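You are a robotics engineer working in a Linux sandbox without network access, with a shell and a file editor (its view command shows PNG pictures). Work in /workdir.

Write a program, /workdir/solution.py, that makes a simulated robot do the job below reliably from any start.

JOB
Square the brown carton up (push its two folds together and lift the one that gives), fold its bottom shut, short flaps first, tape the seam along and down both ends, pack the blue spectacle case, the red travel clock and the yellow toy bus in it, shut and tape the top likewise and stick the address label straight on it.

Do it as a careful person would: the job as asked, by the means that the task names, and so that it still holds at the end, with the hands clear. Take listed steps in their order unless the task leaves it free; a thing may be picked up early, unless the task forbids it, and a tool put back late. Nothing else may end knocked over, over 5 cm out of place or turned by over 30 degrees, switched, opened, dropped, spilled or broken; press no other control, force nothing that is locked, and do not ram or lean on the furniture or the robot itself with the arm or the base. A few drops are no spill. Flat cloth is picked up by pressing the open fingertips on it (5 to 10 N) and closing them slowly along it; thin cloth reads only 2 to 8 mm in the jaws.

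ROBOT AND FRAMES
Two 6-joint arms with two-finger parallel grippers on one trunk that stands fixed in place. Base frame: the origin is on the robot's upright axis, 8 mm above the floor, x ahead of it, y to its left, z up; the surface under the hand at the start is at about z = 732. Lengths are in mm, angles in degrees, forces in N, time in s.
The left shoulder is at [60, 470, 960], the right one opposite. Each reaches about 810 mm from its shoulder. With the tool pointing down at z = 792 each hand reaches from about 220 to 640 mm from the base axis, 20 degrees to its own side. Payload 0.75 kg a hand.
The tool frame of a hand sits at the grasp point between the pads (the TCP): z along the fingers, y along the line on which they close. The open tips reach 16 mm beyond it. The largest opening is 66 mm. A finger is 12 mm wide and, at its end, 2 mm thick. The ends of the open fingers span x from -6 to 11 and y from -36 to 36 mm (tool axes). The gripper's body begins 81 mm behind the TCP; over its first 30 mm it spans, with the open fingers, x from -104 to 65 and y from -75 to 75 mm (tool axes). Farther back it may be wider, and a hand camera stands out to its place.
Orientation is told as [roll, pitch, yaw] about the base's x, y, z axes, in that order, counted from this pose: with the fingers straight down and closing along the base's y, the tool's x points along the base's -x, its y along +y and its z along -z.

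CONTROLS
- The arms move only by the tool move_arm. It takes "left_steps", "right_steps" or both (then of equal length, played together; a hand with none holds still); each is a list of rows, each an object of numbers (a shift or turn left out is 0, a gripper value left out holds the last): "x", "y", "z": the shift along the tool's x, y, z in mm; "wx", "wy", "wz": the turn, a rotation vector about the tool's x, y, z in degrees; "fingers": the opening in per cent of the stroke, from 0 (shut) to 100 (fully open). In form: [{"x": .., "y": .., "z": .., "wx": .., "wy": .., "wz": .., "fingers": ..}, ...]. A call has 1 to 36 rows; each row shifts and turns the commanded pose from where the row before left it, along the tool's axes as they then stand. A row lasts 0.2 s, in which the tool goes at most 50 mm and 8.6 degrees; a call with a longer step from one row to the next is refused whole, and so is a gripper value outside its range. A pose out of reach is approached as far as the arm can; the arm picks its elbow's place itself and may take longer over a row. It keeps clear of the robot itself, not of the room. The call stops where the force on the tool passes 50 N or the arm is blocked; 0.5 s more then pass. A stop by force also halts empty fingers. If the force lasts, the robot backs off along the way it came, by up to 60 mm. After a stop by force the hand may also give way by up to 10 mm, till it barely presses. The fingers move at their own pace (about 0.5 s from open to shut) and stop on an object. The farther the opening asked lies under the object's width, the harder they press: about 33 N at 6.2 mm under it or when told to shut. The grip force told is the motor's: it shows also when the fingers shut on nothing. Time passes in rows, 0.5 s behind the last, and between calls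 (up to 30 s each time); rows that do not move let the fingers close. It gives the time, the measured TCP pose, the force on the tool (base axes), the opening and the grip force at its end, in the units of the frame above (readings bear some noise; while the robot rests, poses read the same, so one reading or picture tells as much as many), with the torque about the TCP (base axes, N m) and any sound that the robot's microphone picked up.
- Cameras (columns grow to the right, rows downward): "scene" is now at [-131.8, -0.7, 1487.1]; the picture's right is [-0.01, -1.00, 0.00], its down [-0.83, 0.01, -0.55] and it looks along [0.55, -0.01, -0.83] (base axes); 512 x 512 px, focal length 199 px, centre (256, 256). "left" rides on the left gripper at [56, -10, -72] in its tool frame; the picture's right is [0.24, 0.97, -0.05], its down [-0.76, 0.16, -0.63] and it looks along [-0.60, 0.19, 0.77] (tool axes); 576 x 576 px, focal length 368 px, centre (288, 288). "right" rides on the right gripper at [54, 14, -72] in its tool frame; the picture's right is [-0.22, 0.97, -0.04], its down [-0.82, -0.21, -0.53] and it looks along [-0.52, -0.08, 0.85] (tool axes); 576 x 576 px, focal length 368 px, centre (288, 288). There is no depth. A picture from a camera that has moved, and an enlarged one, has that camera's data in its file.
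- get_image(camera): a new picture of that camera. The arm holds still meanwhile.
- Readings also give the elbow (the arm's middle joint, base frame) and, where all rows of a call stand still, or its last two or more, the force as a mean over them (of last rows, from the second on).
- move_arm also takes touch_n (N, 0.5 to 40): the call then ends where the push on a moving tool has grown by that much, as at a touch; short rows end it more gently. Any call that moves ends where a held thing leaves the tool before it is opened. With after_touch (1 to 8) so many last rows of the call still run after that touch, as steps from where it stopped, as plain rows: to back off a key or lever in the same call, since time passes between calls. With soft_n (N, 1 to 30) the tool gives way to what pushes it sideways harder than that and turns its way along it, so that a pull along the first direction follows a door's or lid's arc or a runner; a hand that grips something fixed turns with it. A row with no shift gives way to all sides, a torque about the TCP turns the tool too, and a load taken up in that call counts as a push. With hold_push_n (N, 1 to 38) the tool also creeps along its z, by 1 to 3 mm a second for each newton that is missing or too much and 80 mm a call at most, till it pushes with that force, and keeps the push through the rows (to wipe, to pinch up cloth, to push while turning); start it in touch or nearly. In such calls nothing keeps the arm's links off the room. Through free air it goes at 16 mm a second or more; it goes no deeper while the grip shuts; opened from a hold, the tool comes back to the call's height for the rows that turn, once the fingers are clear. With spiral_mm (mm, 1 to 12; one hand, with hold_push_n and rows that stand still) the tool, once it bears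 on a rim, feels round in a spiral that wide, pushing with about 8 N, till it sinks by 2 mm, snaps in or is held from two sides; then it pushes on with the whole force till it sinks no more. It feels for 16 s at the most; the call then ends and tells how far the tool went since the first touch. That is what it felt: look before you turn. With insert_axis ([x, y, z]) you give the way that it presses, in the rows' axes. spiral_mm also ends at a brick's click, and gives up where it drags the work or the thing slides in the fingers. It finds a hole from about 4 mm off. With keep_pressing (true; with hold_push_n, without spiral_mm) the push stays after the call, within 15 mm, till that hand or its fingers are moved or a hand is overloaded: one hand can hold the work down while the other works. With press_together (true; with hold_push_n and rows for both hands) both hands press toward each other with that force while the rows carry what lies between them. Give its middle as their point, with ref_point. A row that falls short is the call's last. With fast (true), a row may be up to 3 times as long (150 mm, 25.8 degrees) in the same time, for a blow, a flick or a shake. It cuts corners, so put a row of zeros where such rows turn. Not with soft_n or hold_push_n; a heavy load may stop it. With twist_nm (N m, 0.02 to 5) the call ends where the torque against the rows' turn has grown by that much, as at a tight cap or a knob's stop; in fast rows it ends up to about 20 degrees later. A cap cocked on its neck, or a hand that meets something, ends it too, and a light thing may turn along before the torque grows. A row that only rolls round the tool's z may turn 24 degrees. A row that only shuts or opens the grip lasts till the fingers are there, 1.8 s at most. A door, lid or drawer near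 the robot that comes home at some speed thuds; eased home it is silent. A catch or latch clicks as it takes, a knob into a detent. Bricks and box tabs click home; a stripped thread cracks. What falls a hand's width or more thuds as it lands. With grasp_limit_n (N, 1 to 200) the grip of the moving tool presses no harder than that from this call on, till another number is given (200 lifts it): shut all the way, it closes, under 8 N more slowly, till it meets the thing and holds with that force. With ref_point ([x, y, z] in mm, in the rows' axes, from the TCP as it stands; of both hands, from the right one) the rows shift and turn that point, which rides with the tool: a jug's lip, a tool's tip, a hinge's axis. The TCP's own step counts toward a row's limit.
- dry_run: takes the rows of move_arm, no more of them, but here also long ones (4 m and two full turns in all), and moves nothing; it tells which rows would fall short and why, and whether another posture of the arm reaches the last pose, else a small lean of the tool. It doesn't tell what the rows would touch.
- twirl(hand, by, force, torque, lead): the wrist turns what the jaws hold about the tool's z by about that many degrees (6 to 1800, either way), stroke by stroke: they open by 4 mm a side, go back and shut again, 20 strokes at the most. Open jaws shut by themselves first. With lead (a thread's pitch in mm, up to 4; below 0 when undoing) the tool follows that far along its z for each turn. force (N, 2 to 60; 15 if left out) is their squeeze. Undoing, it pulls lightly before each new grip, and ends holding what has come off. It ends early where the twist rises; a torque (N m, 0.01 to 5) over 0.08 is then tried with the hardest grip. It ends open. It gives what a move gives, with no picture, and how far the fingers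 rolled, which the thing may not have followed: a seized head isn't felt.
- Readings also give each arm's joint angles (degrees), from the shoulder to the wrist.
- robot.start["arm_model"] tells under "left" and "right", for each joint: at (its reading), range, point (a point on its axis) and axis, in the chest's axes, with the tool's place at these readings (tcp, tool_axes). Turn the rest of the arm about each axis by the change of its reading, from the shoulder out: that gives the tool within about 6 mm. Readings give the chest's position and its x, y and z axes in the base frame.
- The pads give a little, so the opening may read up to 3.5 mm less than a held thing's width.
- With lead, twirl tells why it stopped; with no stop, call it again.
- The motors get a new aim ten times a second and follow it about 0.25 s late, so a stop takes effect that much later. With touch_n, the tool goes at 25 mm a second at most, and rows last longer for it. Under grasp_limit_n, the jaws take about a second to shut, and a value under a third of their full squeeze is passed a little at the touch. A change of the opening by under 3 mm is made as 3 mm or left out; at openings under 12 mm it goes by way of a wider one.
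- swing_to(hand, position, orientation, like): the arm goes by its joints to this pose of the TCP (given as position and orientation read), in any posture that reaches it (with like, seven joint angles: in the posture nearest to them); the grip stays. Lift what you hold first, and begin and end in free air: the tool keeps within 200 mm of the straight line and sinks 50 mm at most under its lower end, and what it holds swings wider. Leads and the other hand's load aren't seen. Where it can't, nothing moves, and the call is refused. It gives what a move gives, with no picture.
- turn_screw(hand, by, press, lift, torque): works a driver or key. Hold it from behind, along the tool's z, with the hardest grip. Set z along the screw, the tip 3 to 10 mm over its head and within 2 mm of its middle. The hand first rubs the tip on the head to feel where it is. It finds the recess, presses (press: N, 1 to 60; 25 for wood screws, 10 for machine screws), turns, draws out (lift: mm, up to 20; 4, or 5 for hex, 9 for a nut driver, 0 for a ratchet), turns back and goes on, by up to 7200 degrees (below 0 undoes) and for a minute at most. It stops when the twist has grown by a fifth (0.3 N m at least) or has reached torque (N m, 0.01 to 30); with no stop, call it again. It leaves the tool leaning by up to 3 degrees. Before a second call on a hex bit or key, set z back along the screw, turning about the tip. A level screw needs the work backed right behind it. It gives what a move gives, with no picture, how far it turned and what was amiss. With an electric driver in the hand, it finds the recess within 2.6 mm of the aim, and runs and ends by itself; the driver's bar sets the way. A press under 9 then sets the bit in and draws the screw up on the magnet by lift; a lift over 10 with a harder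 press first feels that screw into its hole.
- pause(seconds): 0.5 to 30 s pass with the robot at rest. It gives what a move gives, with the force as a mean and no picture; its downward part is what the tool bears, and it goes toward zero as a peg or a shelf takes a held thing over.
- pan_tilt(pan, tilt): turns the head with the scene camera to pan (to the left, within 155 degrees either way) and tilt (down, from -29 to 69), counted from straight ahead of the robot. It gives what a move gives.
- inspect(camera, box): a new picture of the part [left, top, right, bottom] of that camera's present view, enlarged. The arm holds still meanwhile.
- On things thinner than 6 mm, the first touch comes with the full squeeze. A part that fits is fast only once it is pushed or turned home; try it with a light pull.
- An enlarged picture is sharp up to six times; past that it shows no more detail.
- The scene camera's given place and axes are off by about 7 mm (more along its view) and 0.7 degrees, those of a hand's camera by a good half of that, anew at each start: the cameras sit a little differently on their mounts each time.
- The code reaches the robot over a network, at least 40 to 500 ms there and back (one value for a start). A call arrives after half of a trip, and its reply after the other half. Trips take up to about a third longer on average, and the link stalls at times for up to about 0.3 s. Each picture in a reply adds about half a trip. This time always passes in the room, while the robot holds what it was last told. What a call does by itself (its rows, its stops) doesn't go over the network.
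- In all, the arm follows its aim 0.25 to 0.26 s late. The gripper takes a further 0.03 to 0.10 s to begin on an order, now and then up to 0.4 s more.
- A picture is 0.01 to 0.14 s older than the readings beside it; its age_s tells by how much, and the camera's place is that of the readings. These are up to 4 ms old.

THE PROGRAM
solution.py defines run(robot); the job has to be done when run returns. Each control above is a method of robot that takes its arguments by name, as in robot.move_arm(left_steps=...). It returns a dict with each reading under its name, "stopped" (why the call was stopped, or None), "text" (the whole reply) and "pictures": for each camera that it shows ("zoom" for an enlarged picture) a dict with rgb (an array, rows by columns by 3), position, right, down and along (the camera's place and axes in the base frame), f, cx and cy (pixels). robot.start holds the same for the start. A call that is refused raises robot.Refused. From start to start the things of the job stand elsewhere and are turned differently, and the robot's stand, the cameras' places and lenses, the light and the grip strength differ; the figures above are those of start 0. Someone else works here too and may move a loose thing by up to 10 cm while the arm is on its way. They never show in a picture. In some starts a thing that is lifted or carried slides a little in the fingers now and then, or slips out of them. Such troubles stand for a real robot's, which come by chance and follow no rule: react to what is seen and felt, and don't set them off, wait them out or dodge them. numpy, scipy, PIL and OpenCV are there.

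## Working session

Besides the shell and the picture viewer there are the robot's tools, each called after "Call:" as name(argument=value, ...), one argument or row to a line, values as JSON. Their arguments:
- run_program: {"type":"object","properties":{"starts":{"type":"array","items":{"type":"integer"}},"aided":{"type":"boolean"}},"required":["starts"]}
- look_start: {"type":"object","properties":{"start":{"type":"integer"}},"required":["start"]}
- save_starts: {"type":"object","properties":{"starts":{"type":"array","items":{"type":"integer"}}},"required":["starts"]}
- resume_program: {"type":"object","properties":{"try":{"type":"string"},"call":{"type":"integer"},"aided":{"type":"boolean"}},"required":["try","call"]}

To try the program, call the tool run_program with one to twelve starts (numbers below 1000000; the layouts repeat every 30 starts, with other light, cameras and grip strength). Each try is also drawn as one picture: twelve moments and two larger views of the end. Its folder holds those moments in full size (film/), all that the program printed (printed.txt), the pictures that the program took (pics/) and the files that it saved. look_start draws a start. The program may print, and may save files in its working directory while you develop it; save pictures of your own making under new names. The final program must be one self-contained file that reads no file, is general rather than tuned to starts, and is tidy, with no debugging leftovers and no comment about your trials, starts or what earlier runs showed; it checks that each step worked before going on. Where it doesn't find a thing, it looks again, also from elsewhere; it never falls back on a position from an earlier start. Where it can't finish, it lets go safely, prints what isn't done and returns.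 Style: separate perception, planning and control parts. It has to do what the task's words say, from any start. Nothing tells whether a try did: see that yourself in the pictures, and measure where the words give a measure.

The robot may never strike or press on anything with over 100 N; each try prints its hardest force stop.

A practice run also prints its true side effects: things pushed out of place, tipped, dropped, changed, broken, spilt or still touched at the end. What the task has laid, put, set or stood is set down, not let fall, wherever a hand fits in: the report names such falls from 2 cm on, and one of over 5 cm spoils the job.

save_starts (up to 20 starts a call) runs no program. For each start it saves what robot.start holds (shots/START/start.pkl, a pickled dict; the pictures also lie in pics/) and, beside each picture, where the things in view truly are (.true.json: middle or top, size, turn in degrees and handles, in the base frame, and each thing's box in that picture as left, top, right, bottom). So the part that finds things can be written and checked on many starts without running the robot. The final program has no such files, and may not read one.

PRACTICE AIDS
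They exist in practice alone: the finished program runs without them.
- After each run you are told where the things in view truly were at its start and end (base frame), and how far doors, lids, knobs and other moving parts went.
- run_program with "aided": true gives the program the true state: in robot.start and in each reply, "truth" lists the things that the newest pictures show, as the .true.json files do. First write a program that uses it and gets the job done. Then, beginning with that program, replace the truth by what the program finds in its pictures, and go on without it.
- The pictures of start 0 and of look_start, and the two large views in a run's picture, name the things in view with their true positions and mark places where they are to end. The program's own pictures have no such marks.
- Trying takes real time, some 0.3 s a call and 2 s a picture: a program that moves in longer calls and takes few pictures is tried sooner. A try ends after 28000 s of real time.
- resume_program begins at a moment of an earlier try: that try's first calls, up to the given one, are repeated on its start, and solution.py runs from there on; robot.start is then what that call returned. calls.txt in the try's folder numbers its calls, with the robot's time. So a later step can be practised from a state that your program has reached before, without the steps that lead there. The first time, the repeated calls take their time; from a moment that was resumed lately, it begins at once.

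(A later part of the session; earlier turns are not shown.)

```bash
cd /workdir && head -24 runs/083_start0/log.txt | cut -c1-200; python3 dev/mont.py 3 420 $(ls runs/083_start0/p*is_gone.png | head -1) runs/078_start3/p427*.png runs/078_start3/p485*.png runs/078_start3/p519*.png runs/078_start3/p456*.png $(ls runs/078_start3/p*seam_is*.png | tail -1); awk '/^#606/{f=1} f' runs/078_start3/log.txt | grep -v "heard: rip\|fits\|there \|straddle\|grasp\|set_down\|release\|lay_gun\|take_gun\|look_at_gun" | cut -c1-150 | head -70
```

```text
#153 t=439 view look<look_for  [333.0, -151.0, 853.0] -39.0 90
fits [None, np.float64(1.05), None, None]
found tape gun ([502, -467, 760], 138, np.float64(1.05))
#154 t=439 view look<look_for  [333.0, -151.0, 853.0] -39.0 90
fits [None, np.float64(1.11), None, None]
found tape gun ([503, -469, 760], 136, np.float64(1.11))
#155 t=439 view look<look_for  [333.0, -151.0, 853.0] -39.0 90
fits [None, np.float64(1.03), None, None]
found tape gun ([501, -470, 760], 138, np.float64(1.03))
#157 t=450 view is_gone<straddle fbf=90 rbf=90 [333.0, -151.0, 853.0] -39.0 90
there 0.33 1162
#158 !! move_arm stopped in row 6 (right hand): the force on the tool changed by as much as was asked; the commanded pose now lies on the row's line, as far along as t []
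#158 straddle R [519,-505,786] sf[0,0,0] F[1,-1,4] w56
#159 withdraw R [523,-506,880] sf[-4,0,-14] F[1,0,-1] w56
PRINT Once more, since a finger came down on the tape gun.
#162 t=460 view look<look_for  [333.0, -151.0, 853.0] -39.0 90
fits [None, np.float64(1.07), None, None]
found tape gun ([501, -476, 760], 138, np.float64(1.07))
#164 t=467 view is_gone<straddle fbf=90 rbf=90 [333.0, -151.0, 853.0] -39.0 90
there 0.32 1162
#165 !! move_arm stopped in row 6 (right hand): the force on the tool changed by as much as was asked; the commanded pose now lies on the row's line, as far along as t []
#165 straddle R [516,-514,786] sf[0,0,0] F[1,0,5] w56
#166 withdraw R [519,-514,878] sf[-3,0,-13] F[0,0,-2] w56
PRINT Once more, since a finger came down on the tape gun.
#606 !! move_arm  ['heard: snap']
#607 draw_tape R [564,-227,1022] sf[-4,-1,-1] F[-3,-2,-5] w25
#608 draw_tape L [421,-40,878] sf[2,2,-4] F[1,0,-1] w0
#619 t=1616 view look<look_for  [453.0, -41.0, 790.0] -45.0 90
found tape gun ([358, -680, 763], 42, np.float64(1.13))
#620 t=1616 view look_at_carton<_look2  [453.0, -41.0, 790.0] -45.0 90
  carton q=0.34 len=1259 [352, -138, 790] yaw -44.2 corner 90.0 [90, 90, 90, 90]
#621 t=1616 view seam_is_taped<check_tape  [453.0, -41.0, 790.0] -45.0 90
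tape [14, 27, 38]
PRINT Once more, since the tape has gaps.
#622 t=1616 view look<look_for  [453.0, -41.0, 790.0] -45.0 90
found tape gun ([358, -680, 763], 42, np.float64(1.14))
gun [-1.6, 1.0, 2.0, 3.0, 6.0, -2.5] 0.93
#631 t=1648 view look_at_carton<_look2 bbf=90 btf=90 bw=90 fbf=90 ftf=90 ltf=90 lw=90 rbf=90 rtf=90 rw=90 [453.0, -41.0, 790.0] -45.0 90
  carton q=0.33 len=1033 [352, -139, 790] yaw -44.0 corner 90.0 [90, 90, 90, 90]
#633 hold_down L [366,-52,843] sf[4,-4,0] F[-2,4,15] w66
#634 draw_tape R [538,-199,950] sf[-3,1,2] F[3,0,-5] w22
#635 press_roller R [530,-191,966] sf[-1,-2,3] F[4,-4,-7] w22
sunk 0.9 [1, -1, 0]
#636 press_roller R [530,-191,996] sf[-1,-1,3] F[4,-4,-6] w23
sunk 0.2 [1, -1, 0]
#637 press_roller R [478,-143,1025] sf[-4,4,3] F[3,0,5] w22
sunk -0.4 [1, -1, 0]
#638 press_roller R [446,-111,1026] sf[-6,5,3] F[2,0,6] w22
sunk -0.7 [1, -1, -1]
#639 draw_tape L [369,-59,876] sf[1,3,-2] F[0,0,-1] w66
#641 hold_down L [414,-35,840] sf[9,-3,3] F[1,2,15] w0
#642 press_roller R [380,-47,1028] sf[-7,6,3] F[0,-3,7] w22
sunk -1.5 [1, -1, -2]
#643 press_roller R [309,22,1017] sf[-6,5,3] F[0,-2,5] w22
sunk -1.1 [1, -1, -3]
#644 press_roller R [250,86,934] sf[-14,6,2] F[-4,4,-3] w22
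sunk 15.5 [-9, 9, -2]
#645 press_roller R [257,76,933] sf[-9,5,2] F[-5,6,-2] w24
sunk 11.2 [-17, 17, -2]
#646 !! move_arm  ['heard: snap, rip, snap']
#646 press_roller R [260,72,937] sf[-5,2,-3] F[-7,7,0] w26
sunk 5.9 [-22, 20, -2]
PRINT Once more, since the roller has left its way.
#647 back_off R [260,70,927] sf[-5,4,7] F[1,-2,-4] w26
#648 withdraw R [262,72,1002] sf[-6,2,0] F[0,0,-5] w26
#649 back_off L [416,-38,841] sf[7,1,3] F[-3,4,2] w0
#650 withdraw L [418,-41,893] sf[4,4,-6] F[2,-1,-1] w0
#652 t=1705 view look_at_carton<_look2 bbf=90 btf=90 bw=90 fbf=90 ftf=90 ltf=90 lw=90 rbf=90 rtf=90 rw=90 [458.0, -47.0, 790.0] -45.0 90
  carton q=0.28 len=863 [357, -146, 790] yaw -43.2 corner 90.0 [90, 90, 90, 90]
#663 t=1733 view look<look_for  [458.0, -47.0, 790.0] -45.0 90
found tape gun ([360, -680, 763], 42, np.float64(1.14))
Traceback (most recent call last):
  File "solution.py", line 3197, in run
    try: (getattr(job,name) if hasattr(job,name) else lambda: globals()[name](job))()
         ~~~~~~~~~~~~~~~~~~~~~~~~~~~~~~~~~~~~~~~~~~~~~~~~~~~~~~~~~~~~~~~~~~~~~~~~~~^^
  File "solution.py", line 2214, in attempts
    return step(worker, *arguments)
  File "solution.py", line 2947, in tape_seam
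    self.draw_tape()
    ~~~~~~~~~~~~~~^^
  File "solution.py", line 2214, in attempts
    return step(worker, *arguments)
  File "solution.py", line 2918, in draw_tape
    self.settle(closing_slacks)
    ~~~~~~~~~~~^^^^^^^^^^^^^^^^
  File "solution.py", line 2813, in settle
    self.bring_to_site([carton] + [carton._replace(base=base) for base in sites(self.scene.table)], needs)
    ~~~~~~~~~~~~~~~~~~^^^^^^^^^^^^^^^^^^^^^^^^^^^^^^^^^^^^^^^^^^^^^^^^^^^^^^^^^^^^^^^^^^^^^^^^^^^^^^^^^^^^
  File "solution.py", line 2803, in bring_to_site
    site = self.clear_site(options, slacks)
  File "solution.py", line 2424, in clear_site
    place, in_the_way = choose_place(self.scene, options, slacks).needed
                        ^^^^^^^^^^^^^^^^^^^^^^^^^^^^^^^^^^^^^^^^^^^^^^^^
  File "solution.py", line 1230, in needed
```

View /workdir/tmp/m.png

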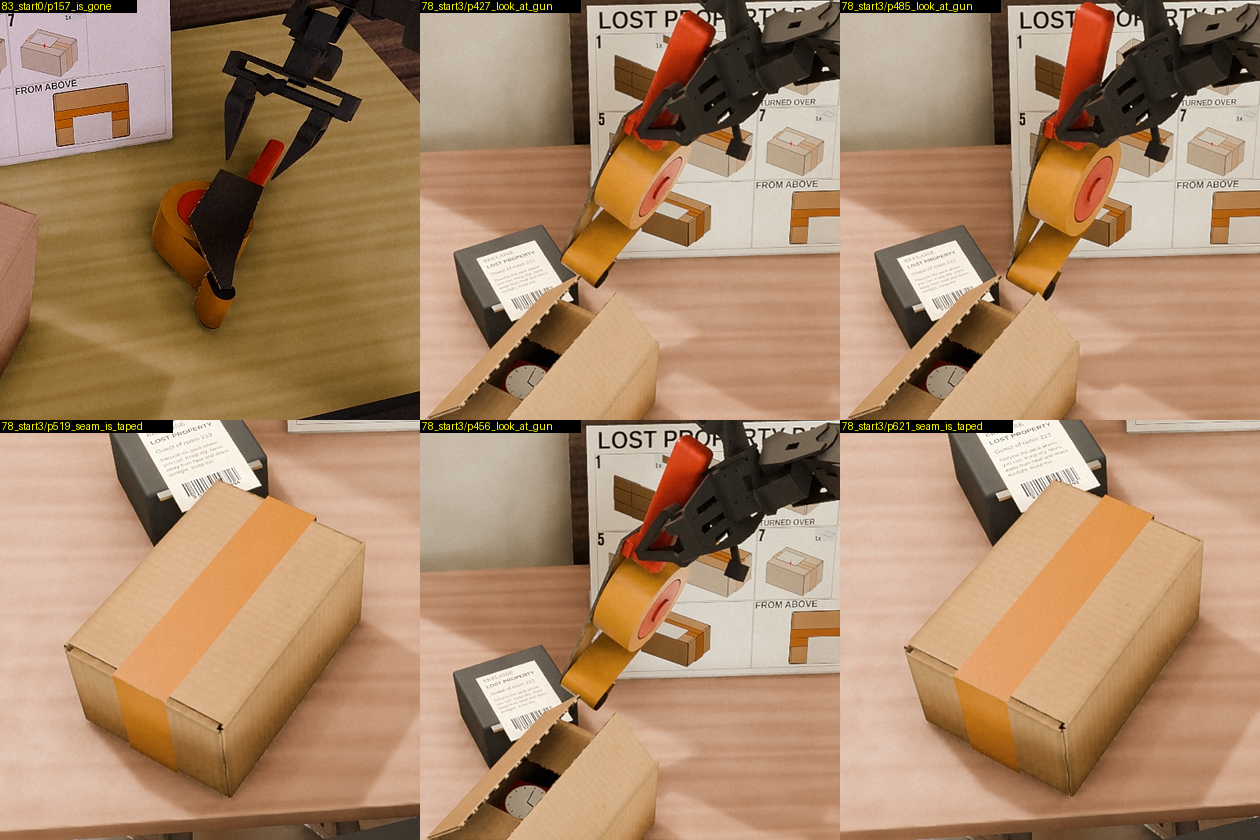

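```bash
cd /workdir/dev && cat > t.py <<'E'
from cp import *
lib.log=print
ims=[]
for n in (427,432):
    j=load_job('078_start3',n-1); p=load_pic(glob.glob(f'/workdir/runs/078_start3/p{n}_*.png')[0]); j.scene.view=lambda *a:p
    arm=j.arms['right']; guess=arm.pose@gun_grasp().inverse()
    v=vec(*{427:[8.6, -0.3, 0.0, -1.5, 19.5, 2.5],432:[10.0, 1.2, 0.0, -1.0, 18.0, -5.8]}[n])
    t=Thing(GUN.face,guess @ Pose(GUN_GRIP + v[:3], from_rotvec(v[3:])) @ upright(*-GUN_GRIP, 0),np.ones(3),0); fi=Finder(p,guess.at((200,0,30))); print(fi.tint(t),fi.score(t,2))
    im=p.rgb.copy(); draw(im,p,t.lines(p)); ims.append(im); j.scene.look_at_gun(guess)
montage(ims,2)
j=load_job('078_start3',662); s=j.scene; c=s.carton; print(f0(c.base.p),c.base.yaw,c.flaps)
print([round(float(x),2) for x in closing_slacks(s,c,s.boxes())]); print(plan_squeeze(c,s.boxes(),0))
j=load_job('078_start9',168); s=j.scene; c=s.carton; print(f0(c.base.p),c.base.yaw,c.flaps)
E
OMP_NUM_THREADS=1 python3 t.py; cd ..; sed -n 1,135p src/i_plan_steps.py
```

```text
[0.63] 0.6874135590254312
gun [7.4, 0.0, -1.0, -1.0, 18.8, 1.8] 0.7
[0.61] 0.6704916647360003
gun [10.0, 1.2, 0.0, -1.0, 18.0, -5.8] 0.64
[406, -94, 736] -43.20000000000001 [90. 90. 90. 90.]
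[1.03, -0.06, 1.09, 2.13, 2.98, 1.0, 1.0]
Choice(option=Squeeze(frame=Pose(p=array([406.2 , -94.  , 801.66]), R=array([[ 0.73,  0.68,  0.  ],
       [-0.68,  0.73,  0.  ],
       [ 0.  ,  0.  ,  1.  ]])), roll=0, lean=46), slack=0.8193985280105854)
[365, -130, 748] -49.00000000000001 [ 0.2 -0.4 -5.6 -3. ]
# ======================================================================================
# Planning: where the hands go in each step
# ======================================================================================

PARKED = {'left': tip_pose((250, 440, 1030), tool_axes(0, 10)),
          'right': tip_pose((270, -530, 1110), tool_axes(-15, 30))}
# Fingertips (x, y, z, facing, lean, roll) of the left and the right hand as they are shown to the camera.
SHOWN = [((400, 120, 880, 120, 20, 120), (360, -180, 880, 90, 20, 130)),
         ((330, 90, 880, 180, 20, 170), (320, -370, 880, 90, 20, 140)),
         ((300, -80, 880, -90, 40, -130), (300, -480, 880, 60, 40, 130)),
         ((250, 50, 1000, -150, 60, -170), (320, -200, 1000, 120, 20, 150)),
         ((390, 140, 880, -120, 40, -150), (250, -80, 1000, 90, 60, 140)),
         ((240, 190, 1000, -90, 20, -130), (350, -90, 880, 90, 40, 130)),
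         ((300, 250, 880, -90, 40, -140), (260, -130, 1000, -120, 20, -120)),
         ((300, -60, 880, -90, 40, -130), (310, -510, 880, -120, 0, -70))]


def choose_place(scene, options, slacks):
    """The first good place for the carton, and the items that have to be put aside for it.

    slacks(place, boxes) yields what has to hold. The first option is where the carton is, for which less will do."""
    def best(places, but):
        slack = least(functools.partial(slacks, boxes=scene.boxes(but)))
        return best_of(places, lambda place: slack(place) / (0.35 if place is options[0] else 0.8))

    free = best(options, ITEMS)
    if not free:
        return free
    as_it_is = best(options, ())
    if as_it_is.slack < min(free.slack, 0.8):
        in_the_way = [thing for thing in scene.lying(ITEMS)
                      if best([free.option], set(ITEMS) - {thing.kind}).slack < min(free.slack, 1)]
        if not as_it_is or all(plan_aside(scene, thing) or not plan_item_grasp(scene, thing) for thing in in_the_way):
            return free._replace(option=(free.option, [thing.kind for thing in in_the_way]))
    return as_it_is._replace(option=(as_it_is.option, []))


def from_above(pose):
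    return [pose.shifted(65 * UP), pose.shifted(30 * UP), pose]


def plan_touch(scene, side, near):
    """A pose with the shut fingers on a free spot of the table."""
    places = scene.places(near, 200, 25)
    places = places[scene.edge_distance(places) > 50]
    room = Room(side, scene.boxes() + [scene.carton.box], 0)
    return room.choose(([tip_pose(place, tool_axes(-45 * SIDES[side], 5))]
                        for place in sorted(places, key=lambda place: norm(place[:2] - near))), 35)


def plan_peek(scene, side, spot):
    """A pose from which a hand's camera sees a spot on the table that is hidden from the head's."""
    room = Room(side, scene.boxes() + [scene.carton.box, scene.top(-60)])
    axes = (tool_axes(-SIDES[side] * facing, lean) for facing, lean in around((105, 135, 75, 45), (-10, 5, -25)))
    return room.choose(([Pose(spot - each @ IN_SIGHT, each)] for each in axes), 30)


class FoldGrip(namedtuple('FoldGrip', 'side lean roll rise', defaults=[0.0])):
    """The upper edges of the fingertips, set into one of the lying carton's two folds or a little higher."""

    def edge(self, tool):
        return tool.at((8.2 if self.roll else -1.7, 0, TIP[2]))

    def pose(self, carton, back=0.0, up=0.0):
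        """The tool's pose at the fold, or back and up from it; never lower than with the fingertips on the table."""
        sign = SIDES[self.side]
        spot = carton.tube.at(-sign * (LENGTH * EX + WIDTH * carton.across) / 2) + carton.base.R @ (-sign * back, 0, up)
        spot[2] = max(spot[2], carton.base.p[2] + 10 * sin(self.lean)) + self.rise
        axes = tool_axes(carton.base.yaw + 90 - 90 * sign, self.lean, self.roll)
        return Pose(spot - self.edge(Pose(np.zeros(3), axes)), axes)


FOLD_GRIPS = {'left': [FoldGrip('left', lean, 0) for lean in (27, 25, 30)],
              'right': [FoldGrip('right', 20, 180), FoldGrip('right', 28, 0), FoldGrip('right', 15, 180)]}
FOLD_WIDTHS = {'left': 14, 'right': 44}
BACKSTOP = FoldGrip('left', 40, 0, 6)
HALF_OPEN, PAST_SQUARE, OVERBENT = 60.0, 91.0, 135.0


def plan_opening(carton, boxes):
    """How each hand takes its fold of the lying carton."""
    shapes = [carton._replace(corner=corner) for corner in (carton.corner, 35, HALF_OPEN)]
    grips, slack = {}, 1.0
    for side, options in FOLD_GRIPS.items():
        room = Room(side, boxes, FOLD_WIDTHS[side])
        choice = best_of(options, lambda grip: room.slack([grip.pose(carton, 10), *map(grip.pose, shapes)]))
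        if not choice:
            return choice
        grips[side], slack = choice.option, min(slack, choice.slack)
    return Choice(grips, min(slack, Blocks([ROBOT_PLATE]).gaps(shapes[1].outline()).min() / 20 - 0.4))


@functools.lru_cache(maxsize=None)
def sites(table):
    """Places for the standing carton within reach of both hands, the best first."""
    near = around(either_way(75, 15), either_way(80, 20), either_way(15, 5))
    far = around(either_way(80, 20), (0, -110, 110, -140, 150, 190, 230), (0, -15, -30, -45))
    return [upright(395 + x, y - 90, table, yaw - 44) for x, y, yaw in near + far]


def plan_lift_by_flap(carton, site, boxes):
    """Poses in which the right hand nears the lying carton's upper flap, pinches it, lifts it and stands it up."""
    def way(turn, tilt, roll):
        def pinch(shape, tilt=0):
            hinge = shape.hinge(BACK)
            return tip_pose(hinge.at((0, -2 - tilt / 4, 26)), hinge.R @ rot_x(tilt) @ tool_axes(0, 0, roll) @ rot_y(turn))

        grasp, down = pinch(carton, tilt), pinch(carton._replace(base=site, lying=False))
        return [grasp.shifted(carton.tube.R @ (0, 0, 60)), grasp, pinch(carton, 10).shifted(130 * UP),
                down.shifted(36 * UP), down]

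    return Room('right', boxes, 50).choose(way(*values) for values in around(either_way(45, 15), (25, 35), (0, 180)))


def plan_bending_place(scene, carton, right, boxes):
    """The carton moved to where there is room to bend it past square and to pick it up."""
    rooms = {side: Room(side, boxes, FOLD_WIDTHS[side]) for side in SIDES}
    site = upright(385, -125, scene.table, -42)

    def slacks(moved):
        shapes = [moved._replace(corner=corner) for corner in (HALF_OPEN, PAST_SQUARE, OVERBENT)]
        yield rooms['left'].slack([BACKSTOP.pose(moved)])
        yield scene.edge_distance(moved.middle) / 50 - 1.2
        yield rooms['left'].blocks.gaps(np.vstack([shape.outline() for shape in shapes])).min() / 12
        yield rooms['right'].slack([right.pose(shape) for shape in shapes])
        yield plan_lift_by_flap(shapes[1], site, boxes).slack

    return best_of((carton._replace(base=carton.base @ upright(x, y, 0, turn)) for x, y, turn in
                    around((0, 30, 60, 90), either_way(25, 25), either_way(12, 12))), least(slacks))


def plan_flat_place(scene):
    """Where the flat carton can be opened, as near as may be to where it lies."""
    carton, start = scene.carton, dragged_at(scene.carton)
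    points = start.local(carton.outline())
```

View /workdir/tmp/m.png

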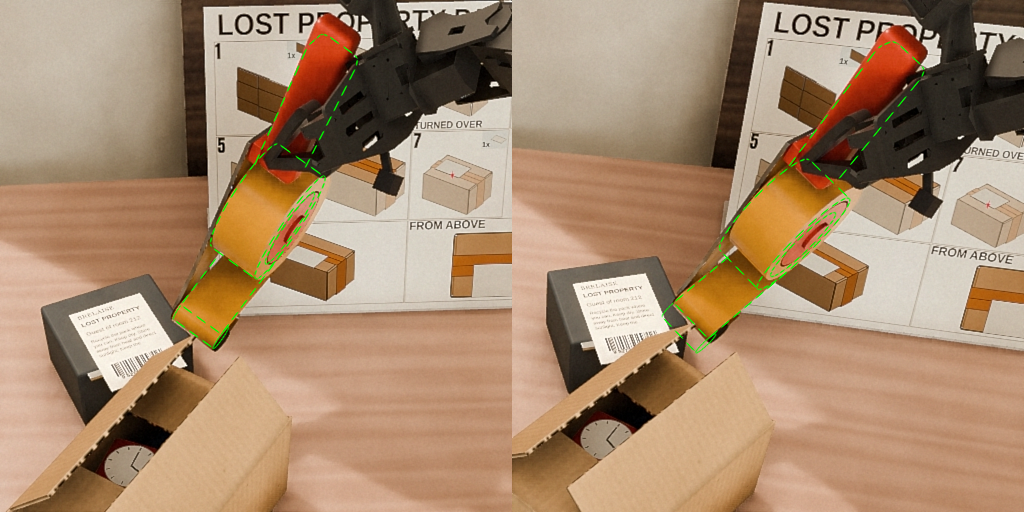

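```bash
cd /workdir && awk '/== square_up/{f=1} f' runs/078_start9/log.txt | grep -v "fits\|there \|straddle\|grasp\|set_down\|release\|File\|\^\|~~" | cut -c1-160 | head -60; echo; awk '/== get_ready/{f=1} f' runs/078_start11/log.txt | grep -v "File\|\^\|~~\|fits" | cut -c1-130 | head -48; sed -n 135,235p src/i_plan_steps.py; sed -n 1,45p src/p_job.py
```

```text
== square_up done #82 t=184
#85 t=199 view look_at_carton<_look2 bw=100 lw=80 [340.0, -305.0, 749.0] -80.0 0
  carton q=0.31 len=3489 [341, -302, 749] yaw -79.3 corner 80.2 [0, 0, 0, 0]
site [350, -110, -44] bus clock case bus clock
#86 t=199 view look<look_for bw=100 lw=80   
found toy bus ([419, -66, 767], -114, np.float64(1.19))
#91 pick_up L [422,-71,824] sf[-2,0,-6] F[2,-2,-2] w35
#98 withdraw L [404,250,827] sf[-2,-1,0] F[0,0,-2] w66
#100 t=245 view look<look_for bw=100 lw=80   
found toy bus ([404, 254, 767], 168, np.float64(1.18))
site [350, -110, -44] clock case clock
#101 t=245 view look<look_for bw=100 lw=80   
found travel clock ([350, -22, 760], 3, np.float64(1.17))
#106 pick_up L [349,-23,808] sf[1,1,-4] F[0,0,-2] w53
#113 withdraw L [355,176,814] sf[0,-1,-2] F[0,0,-2] w66
#115 t=279 view look<look_for bw=100 lw=80   
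found travel clock ([356, 175, 761], -25, np.float64(1.13))
site [350, -110, -44] case
#116 t=279 view look<look_for bw=100 lw=80   
found spectacle case ([611, 82, 766], 57, np.float64(1.3))
#118 drag L [613,82,789] sf[-2,0,-5] F[2,1,9] w0
#119 drag L [575,111,789] sf[-9,10,-4] F[4,-3,8] w0
#120 drag L [570,115,800] sf[-4,6,10] F[0,0,-1] w0
PRINT Once more, since the spectacle case had to be pulled nearer.
#121 travel L [257,433,1017] sf[-7,7,13] F[0,0,1] w0
#123 t=299 view look<look_for bw=100 lw=80   
found spectacle case ([571, 111, 766], 59, np.float64(1.3))
#128 pick_up L [571,109,812] sf[1,1,-3] F[1,0,-3] w54
#135 withdraw L [480,173,818] sf[1,1,0] F[-1,1,-1] w66
#137 t=324 view look<look_for bw=100 lw=80   
found spectacle case ([478, 173, 766], 58, np.float64(1.29))
site [350, -110, -44]
#140 t=335 view look_at_carton<_look2 bw=100 lw=80 [340.0, -305.0, 749.0] -80.0 0
  carton q=0.30 len=2761 [341, -302, 749] yaw -79.3 corner 80.2 [0, 0, 0, 0]
#141 stand_up R [269,-342,897] sf[1,2,1] F[0,-2,1] w50
#143 stand_up R [270,-340,1021] sf[0,1,2] F[1,-1,-2] w2
#148 withdraw R [409,-68,1025] sf[-1,0,0] F[-2,-4,-2] w40
#150 t=360 view look_at_carton<_look2  [291.0, -137.0, 871.0] -44.0 90
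  carton q=0.26 len=3814 [294, -136, 868] yaw -43.5 corner 74.0 [0, 0, -6, -3]
== stand_up done #150 t=360
site [365, -130, -49]
#153 t=392 view look_at_carton<_look2 bbf=-5 bw=106 lw=74 rw=74 [291.0, -137.0, 871.0] -44.0 90
  carton q=0.25 len=3343 [294, -136, 868] yaw -43.5 corner 74.0 [0, 0, -6, -3]
#154 squeeze L [288,13,856] sf[1,1,0] F[-1,0,0] w0 R [418,-210,854] sf[3,-1,2] F[-2,-1,0] w0
#155 squeeze L [296,-2,856] sf[2,1,0] F[-2,2,0] w0 R [414,-195,857] sf[-2,0,-1] F[3,0,-1] w0
#156 squeeze L [303,-14,867] sf[-5,12,-11] F[-1,2,0] w0 R [399,-181,858] sf[14,-15,-2] F[1,0,0] w0
#157 squeeze L [314,-8,885] sf[-16,6,-14] F[1,1,-1] w65 R [396,-180,872] sf[16,-16,-1] F[2,-1,-1] w0
#158 squeeze L [321,-49,922] sf[-4,21,-46] F[-4,4,19] w66 R [400,-216,877] sf[13,-16,-1] F[0,1,1] w0
#159 squeeze L [321,-51,921] sf[-4,23,-50] F[-4,4,20] w66 R [400,-216,872] sf[13,-16,-1] F[1,0,0] w0
#160 squeeze L [322,-53,921] sf[-4,25,-55] F[-5,3,23] w66 R [400,-216,867] sf[12,-15,-1] F[0,0,2] w0
#161 squeeze L [322,-55,920] sf[-5,26,-59] F[-5,4,23] w66 R [400,-216,862] sf[13,-16,-1] F[0,0,2] w0
#162 squeeze L [322,-57,920] sf[-5,29,-64] F[-6,4,27] w66 R [399,-216,857] sf[14,-15,-1] F[0,1,1] w0
#163 squeeze L [323,-59,919] sf[-5,31,-68] F[-5,4,28] w66 R [399,-216,852] sf[14,-15,-1] F[-1,0,1] w0
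#164 squeeze L [323,-60,919] sf[-6,32,-73] F[-6,3,28] w66 R [397,-216,846] sf[15,-15,0] F[-2,1,2] w0
#165 squeeze L [323,-58,919] sf[-5,30,-70] F[0,-5,25] w66 R [410,-231,849] sf[2,0,0] F[-1,0,-2] w0
#166 squeeze L [310,-9,916] sf[0,-2,0] F[0,0,-1] w66 R [420,-249,915] sf[0,1,1] F[0,0,-2] w0
#169 t=423 view look_at_carton<_look2  [378.0, -165.0, 869.0] 15.0 90
  carton q=0.19 len=3799 [370, -231, 868] yaw -23.0 corner 107.3 [-1, 1, -8, 4]
Traceback (most recent call last):

== get_ready done #63 t=128
#64 t=128 view look_at_carton<_look2 bw=178 lw=2 [307.0, -336.0, 732.0] -103.0 0
  carton q=0.25 len=2159 [308, -337, 732] yaw -103.0 corner 2.0 [0, 0, 0, 0]
room 0.74 [35, 90, 8] case bus
#65 t=128 view look<look_for bw=178 lw=2   
found spectacle case ([358, 39, 749], 64, np.float64(1.28))
#67 t=154 view is_gone<straddle bw=178 lw=2   
there 0.57 311
#68 straddle L [357,37,742] sf[1,2,0] F[0,0,1] w66
#69 grasp L [357,37,742] sf[1,2,0] F[0,0,2] w53
#70 pick_up L [357,36,794] sf[1,2,-2] F[0,0,-2] w53
#72 set_down L [432,176,751] sf[-2,-1,0] F[0,0,0] w53
#73 set_down L [431,177,745] sf[-1,-2,0] F[-1,1,0] w53
#74 set_down L [431,177,742] sf[-1,-2,-1] F[-1,0,4] w53
#75 release L [431,177,742] sf[-1,-2,-1] F[-1,0,4] w53
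#76 release L [432,177,740] sf[-2,-2,1] F[0,-1,1] w66
#77 withdraw L [431,176,803] sf[-1,-1,-3] F[0,0,-1] w66
#79 t=179 view look<look_for bw=178 lw=2   
found spectacle case ([433, 176, 749], -11, np.float64(1.26))
#80 t=179 view look_at_carton<_look2 bw=178 lw=2 [307.0, -336.0, 732.0] -103.0 0
  carton q=0.24 len=2173 [308, -337, 732] yaw -103.0 corner 2.0 [0, 0, 0, 0]
room 0.74 [35, 90, 8] bus
#81 t=179 view look<look_for bw=178 lw=2 [307.0, -336.0, 732.0] -103.0 0
found toy bus ([397, -112, 751], -174, np.float64(1.17))
#83 drag L [397,-114,773] sf[1,1,-2] F[-1,2,6] w0
#84 drag L [413,-69,774] sf[-6,16,-3] F[1,-4,9] w0
#85 drag L [410,-62,780] sf[-2,9,16] F[1,0,-2] w0
PRINT Once more, since the toy bus had to be pulled nearer.
#86 travel L [252,430,1015] sf[-2,10,15] F[1,0,1] w0
#88 t=211 view look<look_for bw=178   
found toy bus ([411, -64, 751], -174, np.float64(1.14))
#90 t=218 view is_gone<straddle bw=178 lw=2   
there 0.52 149
#91 straddle L [412,-66,749] sf[2,0,1] F[0,1,1] w66
#92 grasp L [412,-67,749] sf[2,0,1] F[-1,2,2] w35
#93 pick_up L [412,-69,804] sf[2,3,-3] F[0,0,-2] w35
#95 set_down L [585,128,759] sf[-2,-4,1] F[1,0,0] w35
#96 set_down L [584,129,752] sf[-1,-5,3] F[-2,1,1] w35
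#97 set_down L [584,129,749] sf[-1,-5,0] F[-4,1,2] w35
#98 release L [585,129,749] sf[-2,-5,1] F[-3,2,3] w35
#99 release L [584,129,746] sf[-1,-5,4] F[-2,2,0] w66
#100 withdraw L [586,127,813] sf[-3,-3,-4] F[0,0,-1] w66
#102 t=244 view look<look_for bw=178   
found toy bus ([584, 130, 751], -173, np.float64(1.15))
#103 t=244 view look_at_carton<_look2 bw=178 [307.0, -336.0, 732.0] -103.0 0
  carton q=0.24 len=2173 [308, -337, 732] yaw -103.0 corner 2.0 [0, 0, 0, 0]
room 0.74 [35, 90, 8]
#105 drag R [306,-357,746] sf[-4,-2,-6] F[-8,-6,28] w0
    points = start.local(carton.outline())

    def slacks(moved, boxes):
        blocks = Blocks(boxes)
        yield Kinematics('left').margin(Kinematics('left').inverse(FOLD_GRIPS['left'][-1].pose(moved))) / 12
        yield scene.edge_distance(moved.base.at([(0, 0, 0), (LENGTH + WIDTH, 0, 0)])).min() / 40 - 1.5
        needed = np.minimum(blocks.gaps(start.at(points)) - 3, 7)
        yield all((blocks.gaps(start.toward(dragged_at(moved), share).at(points)) >= needed - brushing).all()
                  for share, brushing in ((1, 0), (0.5, 10), (0.75, 10), (0.25, 10)))
        opening = plan_opening(moved, boxes)
        yield opening.slack - 0.1
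        yield plan_bending_place(scene, moved, opening.option['right'], boxes).slack

    options = [carton._replace(base=upright(x, y, scene.table, yaw))
               for x, y, yaw in grid(range(300, 460, 20), range(-180, 130, 20), range(-110, -45, 5))]
    options.sort(key=lambda moved: np.dot(start.gap(dragged_at(moved)), (1, 3)))
    return choose_place(scene, [carton] + options, slacks)


def dragged_at(carton, side='right'):
    return carton.base @ upright(30 if side == 'left' else LENGTH - 15, 0, 9, 0)


def plan_drag(side, start, end, boxes):
    """Poses for a hand that comes down on something, slides it from frame to frame under its fingertips and rises."""
    radial = heading((start.p + end.p) / 2 - Kinematics(side).shoulder)
    spots = [start.p + 30 * UP, *np.linspace(start.p, end.p, 4), end.p + 25 * UP]
    return Room(side, boxes, 0).choose([tip_pose(spot, tool_axes(radial - SIDES[side] * turn, lean, roll)) for spot in spots]
                                       for lean, turn, roll in around((20, 30, 10, 40, 50), (30, 0, -30), (0, 60, -60)))


def item_grasp(thing, lean, cant=0.0):
    """The tool's pose, in an item's frame, that takes it across its width."""
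    axes = rot_x(cant) @ tool_axes(0, lean)
    height = max({CASE: 11.0, BUS: 20.0, CLOCK: 6.0}[thing.kind], 3 + 35 * abs(sin(cant)) + 5 * abs(sin(lean)))
    return tip_pose(height * UP + 9 * axes[:, 2] * (1, 1, 0), axes)


def room_for_item(scene, thing):
    return Room('left', scene.boxes(but=[thing.kind]) + [scene.carton.box, scene.top(12)])


def is_under_label(scene, thing):
    return scene.overhang.distance(thing.outline() + 60 * UP).min() < 2


def plan_item_grasp(scene, thing):
    """Any grasp, in the item's frame, with which the left hand can pick it up."""
    if is_under_label(scene, thing):
        return Choice(None, 0.0)
    room = room_for_item(scene, thing)
    grasps = (thing.pose.inverse() @ alike.pose @ item_grasp(thing, *tilt)
              for tilt in around(either_way(40, 10), either_way(10, 10)) for alike in thing.turns())
    return best_of(grasps, lambda grasp: room.slack(from_above(thing.pose @ grasp), 6))


def resting_slacks(scene, thing, gap):
    """What has to hold for a thing to lie on the table, apart from the rest and in view."""
    blocks, points = Blocks(scene.boxes(but=[thing.key]) + [scene.carton.box]), thing.outline()
    yield scene.edge_distance(points).min() / 30 - 0.5
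    yield blocks.gaps(points).min() / gap - 0.6
    yield blocks.hide(EYE, points).mean() < 0.2


def plan_aside(scene, thing):
    """A grasp for the left hand, and a free place for the item well away from the work."""
    grasp = plan_item_grasp(scene, thing)
    if not grasp:
        return grasp
    room = room_for_item(scene, thing)

    def slacks(moved):
        yield from resting_slacks(scene, moved, 25)
        yield room.slack(from_above(moved.pose @ grasp.option))
        yield max(room.slack(from_above(alike.pose @ item_grasp(thing, 25))) for alike in moved.turns())

    places = sorted(scene.places((380, 300), 200, 25), key=lambda place: norm(place[:2] - (360, 330)))
    moved = best_of((thing._replace(pose=upright(*place, thing.pose.yaw + turn))
                     for place in places for turn in either_way(75, 25)), least(slacks))
    return moved and Choice((grasp.option, moved.option.pose), min(grasp.slack, moved.slack))


def plan_pull(scene, thing, side='left', graspable=None):
    """Where a thing that cannot be picked up is to be slid, and a hand's poses for that."""
    boxes, part = scene.boxes(but=[thing.key]) + [scene.carton.box], thing.boxes()[0]
    blocks, points = Blocks(boxes), thing.outline()
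    top = part.pose @ upright(*(part.low + part.high)[:2] / 2, part.high[2], 0)
    needed = np.minimum(blocks.gaps(points) - 2, 10)

    def slacks(shift):
        yield from resting_slacks(scene, thing._replace(pose=thing.pose.shifted(shift)), 15)
        yield all((blocks.gaps(points + share * shift) >= needed).all() for share in (0.2, 0.4, 0.6, 0.8))
        yield plan_drag(side, top, top.shifted(shift), boxes).slack
        short = thing._replace(pose=thing.pose.shifted(shift - 12 * unit(shift)))
        yield graspable(short) if graspable else plan_item_grasp(scene, short).slack

    shift = best_of((rot_z(way) @ EX * far for far in (60, 100, 140, 190) for way in range(0, 360, 20)), least(slacks))
    return shift and shift._replace(option=(thing._replace(pose=thing.pose.shifted(shift.option)),
                                            plan_drag(side, top, top.shifted(shift.option), boxes).option))


class Squaring(GunHandling):
    """Opening the flat carton into a square tube."""

    undercut = 2.5      # how far under the right fold's crease the fingertips' edges take it

    def find_lying_carton(self):
        """Find the carton, however far it is open."""
        carton = self.find_carton(self.scene.carton, shear=90)
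        return self.find_carton(carton._replace(corner=FLAT), shear=0) if FLAT < carton.corner < 7 else carton

    def slide_flat_carton(self, place):
        """With both hands, or a part of the way with the right hand where the left cannot reach."""
        carton, boxes = self.scene.carton, self.scene.boxes()
        plans, other_hand = {}, []
        for side in SIDES:
            plans[side] = plan_drag(side, dragged_at(carton, side), dragged_at(place, side), boxes + other_hand)
            other_hand = [box for pose in plans[side].option or [] for box in hand_boxes(pose)]
        if plans['left'].slack < 0.5:
            place = carton._replace(base=carton.base.toward(place.base, 0.7))
            spots = [dragged_at(each, 'left').toward(dragged_at(each), 0.6) for each in (carton, place)]
            plans = {'right': plan_drag('right', *spots, boxes)}
        if not plans['right']:
            raise Trouble('the flat carton is out of reach')
        self.drag({side: plan.option for side, plan in plans.items()})
        self.scene.carton = place

    def make_room(self):
        """Bring the flat carton to where both hands can open it, with what is in the way put aside."""
        for _ in range(9):
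            carton = self.find_lying_carton()
            plan = plan_flat_place(self.scene)
            if plan.slack < 0.4 and not self.gun_is_out:
                better = plan_flat_place(self.scene.imagined(without=GUN))
                if better.slack > 1.5 * plan.slack:
                    self.lay_gun_aside(better.option[0].base.at((LENGTH + WIDTH) * EX))
                    continue
            place, in_the_way = plan.needed
            log('room', round(plan.slack, 2), f0([*(dragged_at(place).p - dragged_at(carton).p)[:2], place.base.yaw - carton.base.yaw]), *[k.name.split()[1] for k in in_the_way])
            if in_the_way:
                self.put_aside(in_the_way[0])
            elif place is not carton:
                self.slide_flat_carton(place)
            else:
                return carton
        raise Trouble('the flat carton does not come to where it can be opened')
```

```bash
cd /workdir && awk '/^#105/{f=1} f' runs/078_start11/log.txt | grep -v "File\|\^\|~~\|fits\|view" | cut -c1-130 | head -42; sed -n 45,130p src/p_job.py; python3 dev/mont.py 3 420 runs/078_start11/p103*.png $(ls runs/078_start11/p*look_at_carton.png | tail -1) runs/078_start9/p153*.png
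```

```text
#105 drag R [306,-357,746] sf[-4,-2,-6] F[-8,-6,28] w0
#106 drag R [320,-295,745] sf[1,-1,-5] F[-2,-1,1] w0
#107 drag R [321,-296,769] sf[0,-1,-4] F[2,0,-1] w0
  carton q=0.24 len=1543 [308, -322, 732] yaw -102.9 corner 2.0 [0, 0, 0, 0]
room 0.74 [35, 75, 8]
#111 drag R [304,-343,746] sf[-2,-2,-6] F[-9,-5,27] w0
#112 drag R [319,-291,746] sf[2,-1,-7] F[0,-1,1] w0
#113 drag R [320,-293,771] sf[1,1,-6] F[2,0,-2] w0
  carton q=0.23 len=1647 [312, -306, 732] yaw -102.7 corner 2.0 [0, 0, 0, 0]
room 0.74 [31, 59, 8]
#115 travel R [308,-333,777] sf[-2,4,-7] F[2,0,-2] w0
#117 drag R [307,-326,746] sf[-1,-3,-6] F[-8,-7,27] w0
#118 drag R [320,-287,747] sf[2,0,-7] F[-1,-2,2] w0
#119 drag R [320,-287,770] sf[2,0,-5] F[1,0,-2] w0
  carton q=0.23 len=1719 [314, -293, 732] yaw -101.3 corner 2.0 [0, 0, 0, 0]
room 0.74 [26, 47, 6]
#123 drag R [311,-313,746] sf[-1,-3,-6] F[-8,-3,26] w0
#124 drag R [321,-283,748] sf[2,0,-9] F[0,-1,2] w0
#125 drag R [322,-284,772] sf[1,1,-7] F[1,1,-1] w0
  carton q=0.23 len=1787 [320, -281, 732] yaw -101.4 corner 2.4 [0, 0, 0, 0]
  carton q=0.24 len=1791 [320, -281, 732] yaw -101.3 corner 2.0 [0, 0, 0, 0]
room 0.74 [21, 35, 6]
#128 travel R [317,-307,778] sf[-2,3,-8] F[1,0,-2] w0
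#130 drag R [317,-302,746] sf[-1,-3,-6] F[-5,-4,20] w0
#131 drag R [321,-279,749] sf[4,0,-9] F[0,-1,1] w0
#132 drag R [323,-281,773] sf[2,2,-8] F[1,1,-1] w0
  carton q=0.23 len=1935 [324, -266, 732] yaw -100.9 corner 2.0 [0, 0, 0, 0]
room 0.74 [16, 20, 6]
#134 travel R [320,-293,778] sf[0,4,-8] F[1,1,-2] w0
#136 drag R [322,-286,746] sf[-2,-3,-6] F[-5,-3,20] w0
#137 drag R [322,-276,747] sf[4,1,-7] F[-1,0,1] w0
#138 drag R [324,-276,775] sf[2,1,-10] F[1,1,-2] w0
  carton q=0.25 len=2098 [328, -255, 732] yaw -100.8 corner 2.8 [0, 0, 0, 0]
  carton q=0.25 len=2087 [329, -255, 732] yaw -100.6 corner 2.0 [0, 0, 0, 0]
room 0.74 [11, 9, 6]
#141 travel R [313,-349,778] sf[-1,6,-9] F[0,0,0] w0
#144 drag L [341,-182,741] sf[2,1,-2] F[1,0,2] w0 R [315,-340,746] sf[-2,-3,-6] F[-10,-6,29] w0
#145 drag L [340,-178,741] sf[-2,9,-1] F[0,4,5] w0 R [318,-339,746] sf[5,4,-7] F[-3,-2,2] w0
#146 drag L [339,-178,756] sf[-2,8,9] F[1,-5,-2] w0 R [322,-336,774] sf[1,2,-9] F[1,0,-1] w0
Traceback (most recent call last):

    def press_folds(self, grips, carton, corners, force, down=0.0, step=10):
        """Lead the folds through some shapes of the carton while pushing them together.

        Till the carton is half open, the left fingertips also bear on the table."""
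        goals = {side: [] for side in grips}
        for corner in corners:
            shape = carton._replace(corner=max(corner, carton.corner))
            push = force * shape.tube.R @ unit(LENGTH * EX + WIDTH * shape.across)
            pushes = {'left': push * (1, 1, 0) - 8 * UP * (corner < HALF_OPEN), 'right': -push - down * UP}
            for side, grip in grips.items():
                goals[side].append(Goal(grip.pose(shape), None, pushes[side]))
        if not self.rig.move(step=step, rest=1, **goals):
            raise Mishap('the hands were stopped at the folds')

    def take_folds(self, grips, carton):
        """Feel for the table beside both folds, and slide the carton up against the left fingertips."""
        poses = {side: grip.pose(carton, 6, -6) for side, grip in grips.items()}
        self.rig.move(step=6, rest=1, **{side: [pose, Goal(pose, None, -4 * UP)] for side, pose in poses.items()})
        edges = {side: grip.edge(self.arms[side].pose) for side, grip in grips.items()}
        rises = {side: max(edges[side][2] - grip.edge(poses[side])[2], -3) for side, grip in grips.items()}
        if max(rises.values()) > 5:
            raise Mishap('a finger came down on the carton')
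        left, right = grips['left']._replace(rise=rises['left']), grips['right']._replace(rise=rises['right'] - self.undercut)
        slid = carton._replace(base=carton.base @ upright(carton.base.local(edges['left'])[0], 0, 0, 0))
        height = right.pose(slid).p[2]
        for _ in range(3):
            self.rig.move(step=3, right=[right.pose(carton, 6), right.pose(slid, -2)])
            error = self.arms['right'].pose.p[2] - height
            log('height', round(error, 1))
            if abs(error) < 1:
                break
            right = right._replace(rise=right.rise - error)
        grips = {'left': left, 'right': right}
        self.press_folds(grips, slid, [FLAT], 8, step=4)
        return grips, slid

    def open_folds(self, grips, carton):
        """Push the folds together and lift the right one, harder and harder till it gives."""
        opened = carton._replace(corner=max(carton.corner, 42))
        for force in (13, 17, 21):
            self.press_folds(grips, carton, [13], force, step=6)
            self.press_folds(grips, carton, [opened.corner], 9)
            span = norm(np.subtract(*(grip.edge(self.arms[side].pose) for side, grip in grips.items())))
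            excess = span - norm(LENGTH * EX + WIDTH * opened.across)
            log('span', force, round(excess, 1))
            if abs(excess) < 14:
                return
            if excess < 0:
                break
        else:
            self.press_folds(grips, carton, [FLAT], 5)
        self.undercut = np.clip(self.undercut - 1.3 * np.sign(excess), 0, 5)
        ways = {side: self.arms[side].pose.shifted(-SIDES[side] * 6 * carton.base.R[:, 0]) for side in SIDES}
        self.rig.move(step=10, **{side: [pose.shifted(3 * UP), pose.shifted(60 * UP)] for side, pose in ways.items()})
        raise Mishap('the folds do not give' if excess > 0 else 'a fold has slipped off the fingertips')

    def overbend(self, grips, carton):
        """Carry the right fold on, far past square, since the creases spring back."""
        right = {'right': grips['right']}
        backed = {'left': BACKSTOP, **right}
        self.press_folds({'left': BACKSTOP._replace(lean=grips['left'].lean), **right}, carton, [HALF_OPEN], 7)
        carton = plan_bending_place(self.scene, carton, grips['right'], self.scene.boxes()).option or carton
        self.scene.carton = carton._replace(corner=80.0)
        self.press_folds(backed, carton, (HALF_OPEN, 75, PAST_SQUARE), 7, down=2)
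        self.press_folds(backed, carton, [PAST_SQUARE], 5, down=14)
        self.rig.move(left=[BACKSTOP.pose(carton, *away) for away in ((5, 20), (20, 100), (110, 140))])
        self.press_folds(right, carton, (105, 120, OVERBENT), 4, down=12)
        self.rig.move(step=10, right=[grips['right'].pose(carton._replace(corner=corner), 0, up)
                                      for corner, up in ((125, 0), (110, 0), (95, 3), (85, 10), (85, 70))])

    @persistent
    def square_up(self):
        planned = self.make_room()
        grips = plan_opening(planned, self.scene.boxes()).needed
        self.travel_both({side: Goal(grip.pose(planned, 12, 35), FOLD_WIDTHS[side]) for side, grip in grips.items()})
        carton = self.find_carton(planned, shear=0)
        self.check_unmoved(carton.base, planned.base)
        grips, carton = self.take_folds(grips, carton)
        self.open_folds(grips, carton)
        self.overbend(grips, carton)
        if self.find_lying_carton().corner < 70:
            raise Mishap('the carton does not stay square')
```

View /workdir/tmp/m.png

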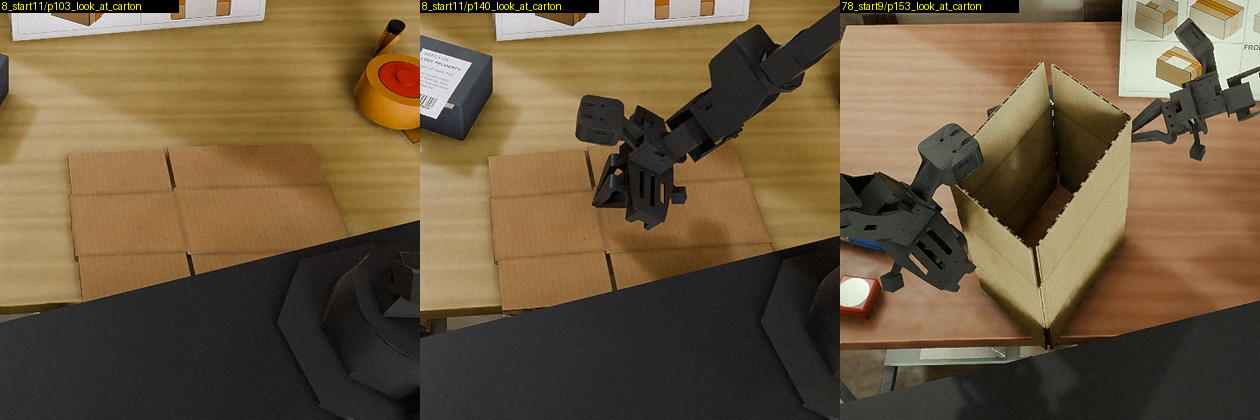

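```bash
cd /workdir && for d in runs/07[01]_* runs/078_*; do [ $d = runs/078_start11 ] && continue; o=$(awk '/== get_ready/{f=1} /== square_up/{f=0} f' $d/log.txt | grep "drag.*R \[\|^room" | cut -c1-120 | awk '/drag/{n++; if(n%3==0) next} {print}' | uniq); echo "$o" | grep -q drag && echo $d && echo "$o" | head -14; done 2>/dev/null | head -70
```

```text
runs/070_start18
room [-55, 4, 6]
#65 drag L [320,-151,778] sf[0,1,0] F[1,-2,-2] w0 R [319,-315,778] sf[1,0,0] F[1,0,-2] w0
room [0, 0, 0]
runs/071_start22
room [-14, -8, 18]
#73 drag L [449,41,751] sf[1,-1,-1] F[-3,4,8] w0 R [429,-122,757] sf[-1,-1,-7] F[-6,-9,16] w0
#74 drag L [403,30,752] sf[-18,0,-2] F[6,2,8] w0 R [419,-131,757] sf[-5,-1,-7] F[2,-1,7] w0
room [-2, 1, 7]
#82 drag L [407,33,751] sf[1,-1,-2] F[-2,2,8] w0 R [417,-130,757] sf[-1,-3,-7] F[-5,-8,15] w0
#83 drag L [393,30,752] sf[-8,1,-2] F[5,1,5] w0 R [415,-132,757] sf[-2,0,-8] F[1,-1,6] w0
room [0, 0, 0]
runs/071_start3
room [-32, 37, -2] bus
room [-32, 37, -2]
#80 drag R [371,-305,749] sf[-2,-1,-5] F[-4,-3,16] w0
#81 drag R [348,-277,750] sf[1,-3,-6] F[1,-1,3] w0
room [0, 0, 0]
runs/078_start21
room 0.63 [-11, 6, 13] bus
room 0.63 [-11, 6, 13]
#83 drag L [363,-142,759] sf[4,2,-3] F[-2,3,7] w0 R [332,-303,759] sf[-2,1,-4] F[-5,-8,21] w0
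#84 drag L [342,-136,759] sf[-22,6,-3] F[6,0,9] w0 R [326,-299,760] sf[-6,4,-4] F[3,-4,6] w0
room 0.77 [0, 0, 0]
runs/078_start22
room 0.78 [5, -8, 18]
#72 drag L [449,41,751] sf[2,-1,-1] F[-2,4,7] w0 R [430,-121,757] sf[-1,-3,-7] F[-8,-9,17] w0
#73 drag L [424,32,751] sf[-18,-1,-2] F[6,2,8] w0 R [431,-128,757] sf[3,-4,-7] F[-2,3,9] w0
room 0.78 [5, 0, 9]
#81 drag L [427,35,751] sf[-2,-2,-1] F[-2,3,11] w0 R [432,-131,757] sf[-3,-1,-8] F[-6,-8,13] w0
#82 drag L [414,30,751] sf[-8,0,-2] F[4,1,6] w0 R [432,-133,757] sf[2,1,-8] F[-4,-2,7] w0
room 0.78 [3, 0, 5]
#90 drag L [415,32,751] sf[1,1,-1] F[-2,2,11] w0 R [434,-131,757] sf[-2,-1,-7] F[-5,-5,14] w0
#91 drag L [412,31,751] sf[-7,-1,-2] F[2,2,4] w0 R [434,-131,757] sf[0,-1,-8] F[0,2,7] w0
room 0.78 [2, -1, 4]
#99 drag L [415,34,751] sf[-1,-1,-2] F[-1,1,9] w0 R [434,-130,757] sf[-3,-1,-8] F[-6,-7,15] w0
#100 drag L [413,33,751] sf[-8,-2,-2] F[3,2,4] w0 R [434,-131,757] sf[0,-1,-8] F[1,3,6] w0
room 0.78 [1, -1, 3]
#108 drag L [413,33,751] sf[1,0,-2] F[-3,3,7] w0 R [438,-130,757] sf[-5,-1,-7] F[-5,-5,16] w0
runs/078_start26
room 0.94 [57, -34, 2]
#84 drag L [254,-57,745] sf[0,2,-3] F[-2,6,10] w0 R [281,-215,747] sf[-4,-4,-5] F[-2,-8,20] w0
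#85 drag L [314,-93,745] sf[-8,4,-4] F[-2,2,5] w0 R [339,-253,747] sf[-5,1,-5] F[-1,1,9] w0
room 2.11 [0, 0, 0]
runs/078_start3
room 0.83 [4, 38, 2] bus
room 0.83 [4, 38, 2]
#81 drag R [372,-305,750] sf[-2,-1,-5] F[-6,-4,19] w0
#82 drag R [365,-280,752] sf[6,0,-7] F[0,-1,0] w0
room 0.83 [5, 20, 2]
#88 drag R [369,-288,750] sf[-1,0,-5] F[-4,-4,16] w0
#89 drag R [365,-278,750] sf[5,4,-6] F[-1,-2,1] w0
room 0.83 [6, 7, 1]
#96 drag L [362,-178,746] sf[-1,1,-2] F[0,3,4] w0 R [373,-341,750] sf[-2,-1,-5] F[-8,-3,20] w0
#97 drag L [375,-173,746] sf[-12,3,-2] F[-4,9,5] w0 R [374,-341,750] sf[3,6,-5] F[1,-2,5] w0
room 0.83 [1, 5, 2]
#105 drag L [368,-176,746] sf[-1,1,-2] F[2,-2,4] w0 R [379,-338,750] sf[-3,-1,-5] F[-4,-2,17] w0
#106 drag L [367,-175,746] sf[-4,5,-2] F[-4,10,5] w0 R [378,-338,750] sf[-1,4,-5] F[0,-1,7] w0
room 0.83 [-1, 2, 2]
runs/078_start9
room 1.12 [1, 24, 0]
#62 drag R [343,-308,760] sf[-1,-3,-4] F[-5,-3,19] w0
#63 drag R [338,-296,761] sf[5,2,-4] F[0,-1,2] w0
room 1.91 [0, 0, 0]
```

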